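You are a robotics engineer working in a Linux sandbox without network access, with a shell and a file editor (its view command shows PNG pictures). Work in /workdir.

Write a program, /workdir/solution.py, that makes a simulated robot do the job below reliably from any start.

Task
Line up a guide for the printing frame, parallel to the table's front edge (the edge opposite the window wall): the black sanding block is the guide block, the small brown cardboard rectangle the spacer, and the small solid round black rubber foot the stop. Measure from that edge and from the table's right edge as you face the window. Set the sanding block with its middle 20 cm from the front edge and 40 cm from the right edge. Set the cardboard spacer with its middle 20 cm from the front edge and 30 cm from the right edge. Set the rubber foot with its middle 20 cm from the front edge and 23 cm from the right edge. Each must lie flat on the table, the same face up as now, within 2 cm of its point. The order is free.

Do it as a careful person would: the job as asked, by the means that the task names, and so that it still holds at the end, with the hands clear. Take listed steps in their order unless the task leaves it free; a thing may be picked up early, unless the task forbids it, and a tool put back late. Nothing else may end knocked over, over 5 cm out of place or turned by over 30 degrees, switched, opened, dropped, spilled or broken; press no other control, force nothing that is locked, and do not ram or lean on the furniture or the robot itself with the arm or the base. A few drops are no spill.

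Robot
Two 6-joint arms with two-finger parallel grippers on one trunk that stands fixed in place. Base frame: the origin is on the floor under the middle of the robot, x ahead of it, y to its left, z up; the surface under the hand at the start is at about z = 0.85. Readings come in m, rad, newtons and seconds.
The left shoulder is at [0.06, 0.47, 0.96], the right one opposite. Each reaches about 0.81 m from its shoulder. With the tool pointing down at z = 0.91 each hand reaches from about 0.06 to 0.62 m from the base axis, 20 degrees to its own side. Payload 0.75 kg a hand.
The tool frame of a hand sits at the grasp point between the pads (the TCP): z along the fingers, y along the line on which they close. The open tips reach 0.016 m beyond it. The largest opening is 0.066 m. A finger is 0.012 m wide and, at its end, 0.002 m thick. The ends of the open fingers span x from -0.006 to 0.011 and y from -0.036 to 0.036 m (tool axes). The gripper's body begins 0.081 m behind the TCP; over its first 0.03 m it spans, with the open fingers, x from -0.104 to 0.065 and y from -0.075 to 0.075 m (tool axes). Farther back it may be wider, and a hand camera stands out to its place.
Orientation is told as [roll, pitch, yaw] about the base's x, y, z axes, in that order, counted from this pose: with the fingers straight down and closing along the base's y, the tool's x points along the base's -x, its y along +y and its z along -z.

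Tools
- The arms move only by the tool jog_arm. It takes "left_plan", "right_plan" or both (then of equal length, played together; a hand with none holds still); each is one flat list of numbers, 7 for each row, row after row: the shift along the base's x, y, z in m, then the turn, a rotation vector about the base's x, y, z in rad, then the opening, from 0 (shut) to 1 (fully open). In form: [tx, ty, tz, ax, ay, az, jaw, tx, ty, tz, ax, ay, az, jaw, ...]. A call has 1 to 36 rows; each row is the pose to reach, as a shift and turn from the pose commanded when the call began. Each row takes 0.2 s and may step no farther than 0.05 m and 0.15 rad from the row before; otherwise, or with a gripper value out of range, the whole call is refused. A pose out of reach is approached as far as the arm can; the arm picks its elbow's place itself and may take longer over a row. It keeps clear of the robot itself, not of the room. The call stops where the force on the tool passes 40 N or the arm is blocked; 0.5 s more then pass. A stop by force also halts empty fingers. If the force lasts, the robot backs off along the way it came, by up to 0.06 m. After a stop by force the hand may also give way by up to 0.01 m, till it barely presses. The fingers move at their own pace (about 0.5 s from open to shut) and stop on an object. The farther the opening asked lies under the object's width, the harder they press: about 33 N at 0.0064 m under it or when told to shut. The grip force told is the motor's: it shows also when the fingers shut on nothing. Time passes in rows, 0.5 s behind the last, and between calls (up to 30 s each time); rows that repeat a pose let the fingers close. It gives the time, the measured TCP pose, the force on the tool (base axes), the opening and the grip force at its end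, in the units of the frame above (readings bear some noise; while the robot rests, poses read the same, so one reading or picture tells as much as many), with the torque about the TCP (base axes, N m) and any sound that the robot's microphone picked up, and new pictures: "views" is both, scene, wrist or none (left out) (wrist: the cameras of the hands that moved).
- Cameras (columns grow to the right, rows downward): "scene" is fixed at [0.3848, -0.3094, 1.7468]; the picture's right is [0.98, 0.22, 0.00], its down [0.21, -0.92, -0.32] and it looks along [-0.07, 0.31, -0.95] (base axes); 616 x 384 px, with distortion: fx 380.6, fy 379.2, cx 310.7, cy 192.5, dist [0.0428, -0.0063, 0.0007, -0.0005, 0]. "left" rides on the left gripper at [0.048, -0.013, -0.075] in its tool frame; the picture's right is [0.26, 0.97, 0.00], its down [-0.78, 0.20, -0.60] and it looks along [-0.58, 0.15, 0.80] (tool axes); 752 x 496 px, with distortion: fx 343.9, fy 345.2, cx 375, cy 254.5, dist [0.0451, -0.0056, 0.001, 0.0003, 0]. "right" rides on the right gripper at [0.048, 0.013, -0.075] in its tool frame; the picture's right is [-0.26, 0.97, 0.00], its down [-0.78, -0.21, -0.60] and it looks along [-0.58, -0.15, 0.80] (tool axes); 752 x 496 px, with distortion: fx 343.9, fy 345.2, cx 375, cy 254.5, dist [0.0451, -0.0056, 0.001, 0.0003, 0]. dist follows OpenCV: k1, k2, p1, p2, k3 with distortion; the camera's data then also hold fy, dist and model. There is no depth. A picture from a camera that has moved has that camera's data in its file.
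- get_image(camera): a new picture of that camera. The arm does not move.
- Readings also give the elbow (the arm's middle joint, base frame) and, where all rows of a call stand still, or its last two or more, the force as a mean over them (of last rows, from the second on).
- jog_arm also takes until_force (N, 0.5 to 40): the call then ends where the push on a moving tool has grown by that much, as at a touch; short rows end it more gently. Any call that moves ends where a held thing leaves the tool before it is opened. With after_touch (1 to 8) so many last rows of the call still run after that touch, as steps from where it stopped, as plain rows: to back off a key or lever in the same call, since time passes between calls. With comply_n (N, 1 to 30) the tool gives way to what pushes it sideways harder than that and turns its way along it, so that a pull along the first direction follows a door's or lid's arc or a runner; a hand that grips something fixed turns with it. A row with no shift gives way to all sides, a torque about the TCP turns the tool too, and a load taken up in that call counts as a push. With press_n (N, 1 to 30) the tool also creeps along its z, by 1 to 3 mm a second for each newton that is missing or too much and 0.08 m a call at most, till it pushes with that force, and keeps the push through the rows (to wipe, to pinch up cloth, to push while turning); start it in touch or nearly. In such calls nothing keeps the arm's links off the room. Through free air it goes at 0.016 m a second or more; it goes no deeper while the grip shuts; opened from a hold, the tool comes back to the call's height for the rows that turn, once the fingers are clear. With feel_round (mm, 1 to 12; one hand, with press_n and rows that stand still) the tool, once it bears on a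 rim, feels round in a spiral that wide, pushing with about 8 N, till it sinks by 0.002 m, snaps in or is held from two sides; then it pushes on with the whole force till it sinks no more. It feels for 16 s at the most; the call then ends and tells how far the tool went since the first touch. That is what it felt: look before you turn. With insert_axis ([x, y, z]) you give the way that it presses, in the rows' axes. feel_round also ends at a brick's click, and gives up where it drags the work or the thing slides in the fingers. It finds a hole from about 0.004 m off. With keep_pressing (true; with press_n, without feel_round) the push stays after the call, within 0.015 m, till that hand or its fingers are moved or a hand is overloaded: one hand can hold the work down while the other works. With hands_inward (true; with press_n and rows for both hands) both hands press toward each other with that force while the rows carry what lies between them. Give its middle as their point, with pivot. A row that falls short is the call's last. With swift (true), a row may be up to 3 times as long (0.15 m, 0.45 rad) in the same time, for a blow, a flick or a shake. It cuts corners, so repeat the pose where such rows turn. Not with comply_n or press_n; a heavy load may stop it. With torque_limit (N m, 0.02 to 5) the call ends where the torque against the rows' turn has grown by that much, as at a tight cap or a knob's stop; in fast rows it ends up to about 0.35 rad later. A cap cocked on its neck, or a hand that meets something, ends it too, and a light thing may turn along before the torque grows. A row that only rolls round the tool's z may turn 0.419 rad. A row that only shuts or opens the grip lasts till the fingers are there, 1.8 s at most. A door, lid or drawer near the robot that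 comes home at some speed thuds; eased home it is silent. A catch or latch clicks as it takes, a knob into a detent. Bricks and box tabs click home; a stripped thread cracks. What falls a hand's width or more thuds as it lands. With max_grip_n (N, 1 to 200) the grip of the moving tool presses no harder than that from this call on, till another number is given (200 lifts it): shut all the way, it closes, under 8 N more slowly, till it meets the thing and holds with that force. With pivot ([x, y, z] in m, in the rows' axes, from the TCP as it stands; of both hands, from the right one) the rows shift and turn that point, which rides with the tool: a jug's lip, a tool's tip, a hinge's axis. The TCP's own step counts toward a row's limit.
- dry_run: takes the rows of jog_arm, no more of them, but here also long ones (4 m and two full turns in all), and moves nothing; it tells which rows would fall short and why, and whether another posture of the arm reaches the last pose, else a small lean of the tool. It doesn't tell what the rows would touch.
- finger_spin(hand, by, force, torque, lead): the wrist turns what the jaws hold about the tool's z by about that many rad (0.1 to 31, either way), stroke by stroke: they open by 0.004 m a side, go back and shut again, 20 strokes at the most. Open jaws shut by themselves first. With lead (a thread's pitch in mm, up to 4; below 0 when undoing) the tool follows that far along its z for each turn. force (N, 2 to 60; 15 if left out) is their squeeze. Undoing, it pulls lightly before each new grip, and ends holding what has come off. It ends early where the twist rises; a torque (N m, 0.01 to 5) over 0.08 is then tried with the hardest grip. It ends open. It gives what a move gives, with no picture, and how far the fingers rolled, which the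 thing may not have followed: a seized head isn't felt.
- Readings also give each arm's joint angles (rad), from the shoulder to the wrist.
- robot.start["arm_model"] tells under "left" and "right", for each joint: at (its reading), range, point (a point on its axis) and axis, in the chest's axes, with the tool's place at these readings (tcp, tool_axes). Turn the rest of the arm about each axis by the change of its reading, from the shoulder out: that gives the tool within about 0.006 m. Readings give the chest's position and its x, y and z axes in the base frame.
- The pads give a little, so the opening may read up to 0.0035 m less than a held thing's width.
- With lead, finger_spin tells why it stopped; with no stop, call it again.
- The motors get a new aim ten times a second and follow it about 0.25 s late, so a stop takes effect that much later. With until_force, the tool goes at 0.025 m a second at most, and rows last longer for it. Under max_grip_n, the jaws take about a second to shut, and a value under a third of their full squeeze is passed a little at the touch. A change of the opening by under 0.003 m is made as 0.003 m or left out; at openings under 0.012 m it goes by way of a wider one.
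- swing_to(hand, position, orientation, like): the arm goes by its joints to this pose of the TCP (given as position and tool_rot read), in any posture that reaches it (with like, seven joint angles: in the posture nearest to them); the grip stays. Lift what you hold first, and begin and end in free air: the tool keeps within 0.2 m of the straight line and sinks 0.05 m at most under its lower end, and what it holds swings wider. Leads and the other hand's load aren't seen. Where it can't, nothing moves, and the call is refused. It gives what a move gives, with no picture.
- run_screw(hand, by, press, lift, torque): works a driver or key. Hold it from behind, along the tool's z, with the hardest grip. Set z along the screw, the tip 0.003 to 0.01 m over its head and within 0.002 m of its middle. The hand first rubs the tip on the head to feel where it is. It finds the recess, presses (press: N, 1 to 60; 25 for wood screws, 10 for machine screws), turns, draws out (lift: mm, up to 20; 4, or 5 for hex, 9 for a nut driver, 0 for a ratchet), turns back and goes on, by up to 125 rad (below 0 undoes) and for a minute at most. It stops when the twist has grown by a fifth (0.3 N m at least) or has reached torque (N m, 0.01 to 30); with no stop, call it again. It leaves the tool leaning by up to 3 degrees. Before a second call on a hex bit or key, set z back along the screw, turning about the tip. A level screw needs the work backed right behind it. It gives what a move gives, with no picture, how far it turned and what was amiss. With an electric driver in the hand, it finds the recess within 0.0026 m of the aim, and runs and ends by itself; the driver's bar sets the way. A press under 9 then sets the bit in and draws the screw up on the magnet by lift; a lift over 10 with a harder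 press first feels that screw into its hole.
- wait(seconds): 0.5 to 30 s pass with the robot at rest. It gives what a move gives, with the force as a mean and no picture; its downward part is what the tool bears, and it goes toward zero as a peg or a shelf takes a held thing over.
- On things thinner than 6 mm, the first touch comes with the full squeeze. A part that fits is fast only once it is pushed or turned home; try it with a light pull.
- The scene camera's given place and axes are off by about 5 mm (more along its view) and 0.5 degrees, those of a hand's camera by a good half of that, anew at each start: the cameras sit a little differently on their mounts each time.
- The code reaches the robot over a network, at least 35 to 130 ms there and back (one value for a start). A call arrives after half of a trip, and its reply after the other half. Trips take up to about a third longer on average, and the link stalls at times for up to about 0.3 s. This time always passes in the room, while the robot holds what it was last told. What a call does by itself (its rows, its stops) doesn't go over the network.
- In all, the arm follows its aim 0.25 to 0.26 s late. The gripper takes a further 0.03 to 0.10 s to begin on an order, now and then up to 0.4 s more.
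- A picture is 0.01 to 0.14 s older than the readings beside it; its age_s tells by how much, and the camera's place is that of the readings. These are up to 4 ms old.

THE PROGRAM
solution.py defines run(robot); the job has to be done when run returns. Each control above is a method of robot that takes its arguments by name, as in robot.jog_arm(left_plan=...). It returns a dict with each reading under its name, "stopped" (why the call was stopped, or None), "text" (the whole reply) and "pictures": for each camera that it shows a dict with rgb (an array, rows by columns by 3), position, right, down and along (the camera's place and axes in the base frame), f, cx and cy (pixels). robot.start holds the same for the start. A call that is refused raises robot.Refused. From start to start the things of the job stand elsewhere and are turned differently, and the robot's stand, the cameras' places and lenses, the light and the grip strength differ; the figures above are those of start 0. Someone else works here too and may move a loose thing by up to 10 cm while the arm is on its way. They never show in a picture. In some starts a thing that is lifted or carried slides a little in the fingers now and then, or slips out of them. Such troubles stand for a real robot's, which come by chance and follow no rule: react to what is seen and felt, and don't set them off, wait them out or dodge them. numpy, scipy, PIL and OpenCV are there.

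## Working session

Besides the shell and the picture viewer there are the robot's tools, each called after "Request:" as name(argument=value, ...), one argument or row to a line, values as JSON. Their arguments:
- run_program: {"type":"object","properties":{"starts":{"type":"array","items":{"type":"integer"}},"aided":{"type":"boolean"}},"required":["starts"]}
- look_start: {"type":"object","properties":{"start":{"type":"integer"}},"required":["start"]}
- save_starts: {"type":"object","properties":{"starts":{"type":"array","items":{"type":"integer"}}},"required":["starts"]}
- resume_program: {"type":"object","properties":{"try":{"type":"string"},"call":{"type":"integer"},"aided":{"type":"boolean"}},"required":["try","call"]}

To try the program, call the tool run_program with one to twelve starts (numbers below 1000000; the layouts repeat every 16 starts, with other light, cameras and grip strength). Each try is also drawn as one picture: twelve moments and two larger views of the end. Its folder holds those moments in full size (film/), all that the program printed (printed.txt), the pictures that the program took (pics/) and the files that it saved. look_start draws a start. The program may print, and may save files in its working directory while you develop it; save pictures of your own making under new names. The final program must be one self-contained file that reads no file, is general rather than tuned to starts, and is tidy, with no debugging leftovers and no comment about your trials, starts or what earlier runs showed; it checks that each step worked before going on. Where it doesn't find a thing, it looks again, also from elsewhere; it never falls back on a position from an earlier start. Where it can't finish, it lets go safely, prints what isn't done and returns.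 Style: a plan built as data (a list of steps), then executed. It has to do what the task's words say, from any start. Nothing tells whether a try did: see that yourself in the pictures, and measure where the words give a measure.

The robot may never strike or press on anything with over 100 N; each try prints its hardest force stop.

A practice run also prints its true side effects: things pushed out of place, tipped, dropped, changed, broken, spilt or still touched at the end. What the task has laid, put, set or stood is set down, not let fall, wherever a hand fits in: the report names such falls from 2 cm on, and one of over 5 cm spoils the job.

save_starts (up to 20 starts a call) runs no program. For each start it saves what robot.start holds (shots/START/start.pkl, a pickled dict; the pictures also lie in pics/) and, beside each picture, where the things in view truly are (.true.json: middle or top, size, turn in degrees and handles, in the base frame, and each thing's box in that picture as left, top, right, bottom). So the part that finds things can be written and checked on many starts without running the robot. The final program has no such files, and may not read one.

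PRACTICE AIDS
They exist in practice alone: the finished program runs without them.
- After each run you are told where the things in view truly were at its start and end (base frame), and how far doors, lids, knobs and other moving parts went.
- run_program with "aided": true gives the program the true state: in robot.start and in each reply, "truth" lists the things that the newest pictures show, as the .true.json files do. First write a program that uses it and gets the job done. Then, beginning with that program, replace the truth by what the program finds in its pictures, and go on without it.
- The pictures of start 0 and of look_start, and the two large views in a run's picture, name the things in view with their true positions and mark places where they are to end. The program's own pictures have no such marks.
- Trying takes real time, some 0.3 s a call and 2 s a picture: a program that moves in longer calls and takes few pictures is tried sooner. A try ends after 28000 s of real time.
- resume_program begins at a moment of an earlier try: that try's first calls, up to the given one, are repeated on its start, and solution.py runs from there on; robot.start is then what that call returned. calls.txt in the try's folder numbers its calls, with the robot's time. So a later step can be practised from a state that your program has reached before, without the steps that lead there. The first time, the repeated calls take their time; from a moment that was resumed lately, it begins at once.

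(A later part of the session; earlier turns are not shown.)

```bash
cd /workdir/dev && cat p2_motion.py
```

```text
# ---------------------------------------------------------------- the hands

FINGERS_DOWN = Rotation.from_matrix(np.diag([-1.0, 1.0, -1.0]))
NO_TURN = np.zeros(3)
UP = np.array([0.0, 0.0, 1.0])


@dataclass(frozen=True, eq=False)
class Pose:
    position: np.ndarray
    rotation: Rotation = FINGERS_DOWN

    def shifted(self, shift):
        return Pose(np.add(self.position, shift), self.rotation)

    def point(self, local):
        return self.position + self.rotation.apply(local)


def facing(heading, lean=0.0):
    """The hand's rotation with its camera looking along a heading and its fingers leaning that way."""
    return Rotation.from_euler("yz", [-lean, heading]) * FINGERS_DOWN


def finger_hull(opening, side, heights, margin=0.0):
    """Corners of one tapering finger in the tool frame, at these heights over its end."""
    return np.array([[x, side * (opening / 2 + y), FINGER_END[2] - height] for height in heights
                     for x in FINGER_END[0] + np.array([-1, 1]) * (0.0085 + 0.31 * height + margin)
                     for y in (-margin, 0.003 + 0.41 * height + margin)])


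class Hand:
    """One arm and its gripper. Poses given to it are true ones: it allows for its offset."""

    def __init__(self, robot, side):
        self.robot, self.side = robot, side
        self.shoulder = np.add(robot.start["chest position"], robot.start["arm_model"][side]["point"][1])
        self.offset = Offset()
        self.mount_error = None   # of its camera, in the tool frame
        self.opening = FULL_OPENING
        self.is_parked = False
        self._note(robot.start)

    def _note(self, reply):
        rotation = Rotation.from_euler("xyz", reply[f"{self.side}_tool_rot"]) * FINGERS_DOWN
        self.reading = Pose(np.array(reply[f"{self.side}_position"]), rotation)
        self.gap = reply[f"{self.side}_finger_gap"]
        self.push = reply[f"{self.side}_ft_force"][2]

    @property
    def pose(self):
        return Pose(self.reading.position + self.offset.shift, self.offset.turn * self.reading.rotation)

    def way_to(self, pose):
        """The shift and the turn that are left to a pose."""
        turn = self.offset.turn.inv() * pose.rotation * self.reading.rotation.inv()
        return pose.position - self.pose.position, turn.as_rotvec()

    def arm_to(self, pose):
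        """The line from the shoulder to the wrist at a pose."""
        wrist = (self.offset.turn.inv() * pose.rotation).apply(WRIST)
        return pose.position - self.offset.shift + wrist - self.shoulder

    def within_reach(self, pose):
        """The pose, drawn toward the shoulder at the same height where it lies too far out."""
        arm = self.arm_to(pose)
        share = np.sqrt(SAFE_REACH ** 2 - arm[2] ** 2) / np.linalg.norm(arm[:2])
        return pose.shifted(at_height(arm[:2] * min(share - 1, 0), 0))

    def jog(self, shift, turn=NO_TURN, row=0.035, views="none", **options):
        count = int(np.ceil(max(np.linalg.norm(shift) / row, np.linalg.norm(turn) / 0.12, 1)))
        shares = np.r_[np.arange(1, count + 1) / count, 1]
        rows = np.column_stack([np.outer(shares, np.r_[shift, turn]), np.full(count + 1, self.opening / FULL_OPENING)])
        reply = self.robot.jog_arm(**{f"{self.side}_plan": rows.ravel().tolist()}, views=views, **options)
        self._note(reply)
        self.is_parked = False
        if reply["stopped"]:
            raise StepFailed(f"the {self.side} hand was stopped: {reply['stopped']}")
        return reply

    def move_to(self, pose):
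        self.jog(*self.way_to(pose))

    def settle_over(self, pose):
        """Takes up the joints' slack until the hand stands right over a pose, at its present height."""
        for _ in range(5):
            shift, turn = self.way_to(pose)
            if np.linalg.norm(shift[:2]) < 0.002 and np.linalg.norm(turn) < 0.02:
                break
            self.jog(at_height(shift[:2], 0), turn)
        if np.linalg.norm(self.way_to(pose)[0][:2]) > 0.008:
            raise StepFailed(f"the {self.side} hand does not get to its place")

    def rise_to(self, z):
        """Goes straight up, in short steps as long as the fingers are near the table."""
        start = self.pose
        for _ in range(10):
            missing = z - self.pose.position[2]
            if missing < 0.003:
                break
            shift, turn = self.way_to(start)
            is_clear = self.pose.position[2] > start.position[2] + 0.02
            self.jog(at_height(shift[:2], missing if is_clear else min(missing, 0.015)), turn, row=0.02)

    def lower_to(self, pose, until_touch):
        """Goes straight down to a pose, or feels on from there for the table. Gives the height left."""
        lag, free_push = 0.0, np.inf
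        for _ in range(40):
            shift, turn = self.way_to(pose)
            height = -shift[2]
            if height < (-0.015 if until_touch else 0.002):
                break
            step = np.clip(0.4 * height, 0.003, 0.012)
            self.jog(at_height(0.7 * shift[:2], -step), 0.7 * turn)
            sunk = height + self.way_to(pose)[0][2]
            if sunk > step / 2:
                lag, free_push = 0.0, self.push
                continue
            lag += step - sunk
            if lag > (0.004 if height < 0.008 else JOINT_SLACK) or self.push > max(free_push, 7) + 7:
                self.jog(UP * 0.006)
                break
        return -self.way_to(pose)[0][2]

    def open_to(self, opening):
        self.opening = opening
        self.jog(np.zeros(3))

    def shut(self, force):
        self.opening = 0.0
        self.jog(np.zeros(3), max_grip_n=force)

    def holds(self, thing):
        return thing.width - 0.009 < self.gap < thing.width + 0.005

    def look(self):
        """The hand camera's view as the readings place it, without the fingers."""
        view = View([self.jog(np.zeros(3), views="wrist")["pictures"][self.side]])
        for side in (-1, 1):
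            view.hide(self.reading.point(finger_hull(self.gap, side, (-0.004, 0.071), 0.003)))
        if self.mount_error is not None:
            view.position += self.reading.rotation.apply(self.mount_error)
        return view

    def park(self):
        if not self.is_parked:
            self.rise_to(TRAVEL_Z)
            self.opening = FULL_OPENING
            self.jog(np.subtract(PARKING[self.side], self.reading.position),
                     (FINGERS_DOWN * self.reading.rotation.inv()).as_rotvec())
            self.is_parked = True


# ---------------------------------------------------------------- what is known of the table

class Workplace:
    """The table, the places of the things on it, and the ways to look for them."""

    def __init__(self, robot):
        self.robot = robot
        self.hands = {side: Hand(robot, side) for side in PARKING}
        self.table = Table(0.0, WORK_AREA[0], WORK_AREA[2])
        self.is_measured = False
        self.places = {}
        self.ruled_out = []         # (thing, place): seen from afar, but not from near
        self.setbacks = Counter()   # failed moves, by their kind
        self.scene = self.top = None

    def survey(self):
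        """Finds the things, and the table's edges if they are not known yet."""
        self.look_from_afar()
        if not self.is_measured:
            self.measure_table()
        self.note_things()
        for view in self.other_views(lambda: len(self.places) < len(THINGS)):
            for thing in THINGS:
                if thing not in self.places and (place := self.find(view, thing)):
                    self.places[thing] = place
        self.top = TableTop(self.scene, self.table, self.places)

    def look_from_afar(self):
        for hand in self.hands.values():
            hand.park()
        self.scene = View([self.robot.get_image(camera="scene")["pictures"]["scene"] for _ in range(3)])

    def note_things(self):
        expected, self.places = self.places, {}
        for thing in THINGS:
            if place := self.find(self.scene, thing, expected.get(thing)):
                self.places[thing] = place

    def find(self, view, thing, expected=None, near=None):
        """The thing's place in a view, or None. Of places that fit alike, the expected one is taken."""
        def rating(fit, place):
            return fit + 0.08 * (expected is not None and apart(place, expected) < 0.02)

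        wrong = [place for other, place in self.ruled_out if other is thing and view is self.scene]
        found = [(fit, place) for fit, place in candidates(view, thing, self.table, other_than(thing, self.places), near)
                 if fit > LEAST_FIT and all(apart(place, spot) > 0.008 for spot in wrong)]
        return max(found, key=lambda pair: rating(*pair))[1] if found else None

    def other_views(self, is_needed):
        """Views of the hand cameras from one lookout after the other, as long as they are needed."""
        for side, position in LOOKOUTS:
            if not is_needed():
                break
            self.top = TableTop(self.scene, self.table, self.places)
            if view := self.look_from(self.hands[side], Pose(np.array(position))):
                yield view

    def look_from(self, hand, pose, is_close=False):
        """A hand camera's view from a pose, which also renews the hand's offset; None if it matches nothing."""
        for other in self.hands.values():
            if other is not hand:
                other.park()
        hand.move_to(hand.within_reach(pose))
        view = hand.look()
        likeness, offset = self.top.match(view, hand.reading.position, hand.offset, self.places, is_close)
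        if likeness < LEAST_LIKENESS:
            return None
        hand.offset = offset
        return view.moved(offset, hand.reading.position)

    def measure_mount(self, hand):
        """Finds how far the hand's camera sits off its nominal place: that part of the offset turns with the hand."""
        position, headings = MOUNT_CHECKS[hand.side]
        shifts, axes = [], []
        for heading in headings:
            if not self.look_from(hand, Pose(np.array(position), facing(heading))):
                return
            shifts.append(hand.offset.shift)
            axes.append(hand.pose.rotation.as_matrix())
        sideways = np.linalg.solve((axes[1] - axes[0])[:2, :2], (shifts[1] - shifts[0])[:2])
        hand.mount_error = np.r_[sideways, -np.mean(shifts, 0)[2]]
        hand.offset = replace(hand.offset, shift=shifts[1] - axes[1] @ hand.mount_error)

    def measure_table(self):
        """Finds the front edge, then the right one, which is short in view and so has to be seen twice."""
        front = find_front_edge(self.scene)
        for view in self.other_views(lambda: front is None):
            front = find_front_edge(view)
        if front is None:
            raise StepFailed("the table's front edge is not found")
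        self.table = Table(*front, WORK_AREA[2])
        self.note_things()
        sightings = []
        for view in itertools.chain([self.scene], self.other_views(lambda: not self.is_measured)):
            right = find_right_edge(view, self.table, self.places)
            if right is not None:
                agreeing = [earlier for earlier in sightings if abs(earlier - right) < 0.006]
                self.table = replace(self.table, right=np.mean([right, *agreeing]))
                self.is_measured = bool(agreeing)
                sightings.append(right)
        if not self.is_measured:
            raise StepFailed("the table's right edge is not found for sure")

    def room(self, points, places):
        """The least sideways distance from points in space to the clutter and the things that are as high."""
        gaps = [self.top.distance_to_clutter(points[points[:, 2] < TABLE_Z + 0.05, :2])]
        gaps += [distance_to(thing, place, points[points[:, 2] < TABLE_Z + thing.height + 0.005, :2])
                 for thing, place in places.items()]
        return np.concatenate(gaps).min(initial=1.0)


def apart(place, other):
    return np.linalg.norm(place.xy - other.xy)


def turn_between(thing, place, other):
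    """The least turn that lays the thing the way it lies at the other place."""
    return 0.0 if thing.is_round else wrap(other.yaw - place.yaw, np.pi)


def is_at(thing, place, goal, tolerance):
    """Whether the thing's middle is within a tolerance of the goal's, and its ends are not far askew."""
    return apart(place, goal) < tolerance and abs(turn_between(thing, place, goal)) * thing.length / 2 < 0.7 * tolerance


# ---------------------------------------------------------------- the plan

@dataclass(frozen=True, eq=False)
class Grasp:
    """A hand that closes across a thing's width, facing a heading and leaning its fingers toward it."""
    hand: Hand
    heading: float
    lean: float

    def turned_by(self, angle):
        return replace(self, heading=self.heading + angle)

    def pose(self, thing, place):
        rotation = facing(self.heading, self.lean)
        middle = at_height(place.xy, TABLE_Z + thing.height - thing.bite / 2 + 0.006 * np.sin(self.lean))
        return Pose(middle - rotation.apply(FINGER_END - UP * thing.bite / 2), rotation)

    def strain(self, thing, place):
        """How awkward this grasp is for the arm: 0 at best, infinite where it is out of reach."""
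        arm = self.hand.arm_to(self.pose(thing, place))
        reach, twist = np.linalg.norm(arm), abs(self.heading - np.arctan2(arm[1], arm[0]))
        if reach > SAFE_REACH or twist > MOST_TWIST:
            return np.inf
        return 150 * max(reach - EASY_REACH, 0) + 6 * self.lean + twist

    def fingers(self, thing, place, opening):
        heights = np.arange(0, 0.061, 0.005)
        return self.pose(thing, place).point(np.vstack([finger_hull(opening, side, heights) for side in (-1, 1)]))


@dataclass(eq=False)
class Move:
    """One thing's way from one place to another, straight or round a corner."""
    thing: Thing
    grasp: Grasp
    source: Place
    target: Place
    corners: tuple = ()
    cost: float = 0.0
    offset_at_target: Offset = None

    @property
    def kind(self):
        return self.thing, self.grasp.hand.side, round(self.grasp.heading / (np.pi / 4)), self.grasp.lean

    @property
    def grasp_at_target(self):
        return self.grasp.turned_by(turn_between(self.thing, self.source, self.target))

    def stations(self, spacing):
        """The share of the way, the grasp and the thing's place at even steps from the source on."""
        points = np.array([self.source.xy, *self.corners, self.target.xy])
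        ways = np.r_[0, np.cumsum(np.linalg.norm(np.diff(points, axis=0), axis=1))]
        turn = turn_between(self.thing, self.source, self.target)
        for share in np.linspace(0, 1, 2 + int((ways[-1] + 0.05 * abs(turn)) / spacing))[1:]:
            xy = np.array([np.interp(share * ways[-1], ways, values) for values in points.T])
            yield share, self.grasp.turned_by(share * turn), Place(xy, self.source.yaw + share * turn)


@dataclass(frozen=True, eq=False)
class Step:
    action: object
    move: Move


def other_than(thing, places):
    return {other: place for other, place in places.items() if other is not thing}


def best_opening(work, grasp, thing, place, others):
    """The opening that leaves the fingers most room toward both the thing and its neighbours, and that room."""
    openings = np.linspace(FULL_OPENING, thing.width + 2 * LEAST_ROOM + 0.001, 5)
    rooms = [min((opening - thing.width) / 2, work.room(grasp.fingers(thing, place, opening), others))
             for opening in openings]
    return openings[np.argmax(rooms)], max(rooms)


def crowding(room):
    """The cost of having only this much room."""
    return 1500 * max(AMPLE_ROOM - room, 0) if room > LEAST_ROOM else np.inf


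def cost_of_the_way(work, move, others):
    """The cost of the move's way. It goes round even flat things, lest the load slip out onto one."""
    thing, rim = move.thing, outline(move.thing)[0].reshape(-1, 2)
    points = []
    for _, grasp, place in move.stations(0.015):
        if grasp.strain(thing, place) == np.inf:
            return np.inf
        points += [at_height(place.xy + turned(rim, place.yaw), TABLE_Z), grasp.fingers(thing, place, thing.width)]
    return crowding(work.room(np.vstack(points), others)) + len(move.corners)


def best_move(work, places, thing, target):
    """The cheapest move that brings the thing to a target, or None."""
    source, others = places[thing], other_than(thing, places)
    turns = np.arange(8) * np.pi / 4 if thing.is_round else np.array([0, np.pi])
    moves = []
    for hand, heading, lean in itertools.product(work.hands.values(), wrap(source.yaw + turns), LEANS):
        move = Move(thing, Grasp(hand, heading, lean), source, target)
        move.cost = max(move.grasp.strain(thing, source), move.grasp_at_target.strain(thing, target))
        if move.cost < np.inf:
            move.cost += (crowding(best_opening(work, move.grasp, thing, source, others)[1])
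                          + crowding(best_opening(work, move.grasp_at_target, thing, target, others)[1] + 0.003)
                          + 2 * work.setbacks[move.kind] ** 2)
            moves.append(move)
    best, least = None, np.inf
    ways = [(), ((source.xy[0], target.xy[1]),), ((target.xy[0], source.xy[1]),)]
    for move, corners in itertools.product(sorted(moves, key=lambda move: move.cost), ways):
        if move.cost + len(corners) < least:
            way = replace(move, corners=corners)
            way.cost += cost_of_the_way(work, way, others)
            if way.cost < least:
                best, least = way, way.cost
    return best


def total_cost(moves):
    """Of orders that cost about the same, the one that leaves the tall things for last is cheaper."""
    return sum(move.cost - 10 * turn * move.thing.height for turn, move in enumerate(moves))


def direct_moves(work, places, things):
    """One move for each of the things to its goal, in the cheapest order, or None."""
    if not things:
        return []
    orders = []
    for thing in things:
        if move := best_move(work, places, thing, work.table.goal(thing)):
            rest = direct_moves(work, {**places, thing: move.target}, things - {thing})
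            orders += [] if rest is None else [[move, *rest]]
    return min(orders, key=total_cost, default=None)


def moves_with_a_stop(work, places, things):
    """Moves that begin by laying one thing at a free spot, out of the way or for the other hand; or None."""
    table = work.table
    spots = [table.point(x, y) for x in (0.06, 0.11, 0.16) for y in np.arange(0.08, 0.70, 0.04)]

    def detour(thing, spot):
        goal = table.goal(thing)
        return apart(places[thing], spot) + apart(spot, goal) - apart(places[thing], goal) + (thing not in things)

    def orders():
        stops = [(thing, Place(spot, table.goal(thing).yaw)) for thing in places for spot in spots]
        for thing, spot in sorted(stops, key=lambda stop: detour(*stop)):
            move = best_move(work, places, thing, spot)
            if move and (rest := direct_moves(work, {**places, thing: spot}, things | {thing})):
                yield [move, *rest]

    return min(itertools.islice(orders(), 4), key=total_cost, default=None)


def make_plan(work, things):
    """The steps that bring these things to their goals, or as many of them as a way is found for."""
    for count in range(len(things), 0, -1):
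        for some in map(set, itertools.combinations(things, count)):
            if moves := direct_moves(work, work.places, some) or moves_with_a_stop(work, work.places, some):
                return [Step(action, move) for move in moves
                        for action in (view_target, aim, grip, carry, set_down, check)]
    return []


# ---------------------------------------------------------------- the steps

def look_closely(work, grasp, thing, place):
    """A hand camera's view of a place: first from high up, to find the hand's offset, then from near."""
    pose = grasp.pose(thing, place)
    back = pose.rotation.apply([0.0, 0.0, -1.0])
    behind = at_height(-direction(grasp.heading), 0.0)
    for distance, drawn_back in ((0.14, 0.03), (0.19, 0.07), (0.17, -0.02)):
        if high := work.look_from(grasp.hand, pose.shifted(distance * back + drawn_back * behind)):
            near = pose.shifted(0.09 * back / back[2] + 0.035 * behind)
            return [view for view in (work.look_from(grasp.hand, near, is_close=True), high) if view]
    raise StepFailed(f"the {grasp.hand.side} hand's camera does not recognise the table")


def view_target(work, move):
    """Learns the hand's offset over the target while it is still empty."""
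    if move.grasp.hand.mount_error is None:
        work.measure_mount(move.grasp.hand)
    look_closely(work, move.grasp_at_target, move.thing, move.target)
    move.offset_at_target = move.grasp.hand.offset


def aim(work, move):
    """Finds the thing from near and checks that it still lies where the plan has it."""
    thing = move.thing
    views = look_closely(work, move.grasp, thing, move.source)
    place = next(filter(None, (work.find(view, thing, move.source, move.source.xy) for view in views)), None)
    if place is None:
        work.ruled_out.append((thing, work.places.pop(thing)))
        raise StepFailed(f"the {thing.name} is not where it was seen")
    work.places[thing] = place
    if not is_at(thing, place, move.source, 0.02):
        raise StepFailed(f"the {thing.name} has moved")
    move.grasp = move.grasp.turned_by(turn_between(thing, move.source, place))
    move.source = place


def grip(work, move):
    """Comes straight down round the thing and closes; a low thing is taken with the fingers on the table."""
    thing, hand = move.thing, move.grasp.hand
    pose = move.grasp.pose(thing, move.source)
    hand.opening = best_opening(work, move.grasp, thing, move.source, other_than(thing, work.places))[0]
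    hand.move_to(hand.within_reach(pose.shifted(UP * 0.065)))
    hand.move_to(pose.shifted(UP * (thing.bite + 0.022)))
    hand.settle_over(pose)
    if hand.lower_to(pose, until_touch=thing.bite >= thing.height) > 0.011:
        raise StepFailed(f"the fingers met something over the {thing.name}")
    hand.shut(thing.squeeze)
    if not hand.holds(thing):
        raise StepFailed(f"the fingers missed the {thing.name}")


def carry(work, move):
    """Lifts the thing just clear of the table and brings it over its target, in short stretches."""
    thing, hand = move.thing, move.grasp.hand
    first_offset, resting_z = hand.offset, hand.pose.position[2]
    hand.rise_to(resting_z + 0.6 * CARRY_HEIGHT)
    for share, grasp, place in move.stations(0.02):
        hand.offset = first_offset.toward(move.offset_at_target, share)
        hand.move_to(Pose(at_height(grasp.pose(thing, place).position[:2], resting_z + CARRY_HEIGHT),
                          facing(grasp.heading, grasp.lean)))
        if not hand.holds(thing):
            raise StepFailed(f"the {thing.name} slipped out of the fingers")
    hand.settle_over(move.grasp_at_target.pose(thing, move.target))


def set_down(work, move):
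    """Lowers the thing until the table bears it, lets go and rises."""
    thing, grasp = move.thing, move.grasp_at_target
    if grasp.hand.lower_to(grasp.pose(thing, move.target), until_touch=True) > 0.015:
        raise StepFailed(f"the {thing.name} met something over its place")
    work.places[thing] = move.target
    grasp.hand.open_to(best_opening(work, grasp, thing, move.target, other_than(thing, work.places))[0])
    grasp.hand.rise_to(TRAVEL_Z)


def check(work, move):
    """Looks at the whole table: the rest of the plan holds only if all lies as it expects."""
    expected = dict(work.places)
    work.survey()
    for thing, place in expected.items():
        if thing not in work.places or not is_at(thing, work.places[thing], place, 0.015):
            raise StepFailed(f"the {thing.name} does not lie where it should")


def carry_out(work, plan):
    for step in plan:
        try:
            step.action(work, step.move)
        except StepFailed:
            work.setbacks[step.move.kind] += 1
            raise


def let_go(hand):
    """Sets down whatever the hand may hold, opens it and takes it up."""
    if hand.opening == 0.0:
        hand.jog(np.zeros(3))
        if hand.gap > 0.01:
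            hand.lower_to(Pose(at_height(hand.pose.position[:2], TABLE_Z + FINGER_END[2]), hand.pose.rotation), True)
        hand.open_to(min(hand.gap + 0.014, FULL_OPENING))
    hand.rise_to(TRAVEL_Z)


def things_astray(work, tolerance):
    return [thing for thing in THINGS if thing not in work.places
            or not is_at(thing, work.places[thing], work.table.goal(thing), tolerance)]


def run(robot):
    work = Workplace(robot)
    is_surveyed = False
    for attempt in range(MOST_PLANS):
        try:
            if not is_surveyed:
                work.survey()
            astray = things_astray(work, min(0.007 + 0.001 * attempt, 0.013))
            if not astray:
                break
            plan = make_plan(work, [thing for thing in astray if thing in work.places])
            carry_out(work, plan)
            is_surveyed = bool(plan)
        except (StepFailed, robot.Refused) as failure:
            print(f"Planning anew: {failure}")
            is_surveyed = False
            for hand in work.hands.values():
                let_go(hand)
    for hand in work.hands.values():
        hand.park()
    for thing in things_astray(work, TOLERANCE):
        print(f"Not done: the {thing.name} is not at its point.")
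```

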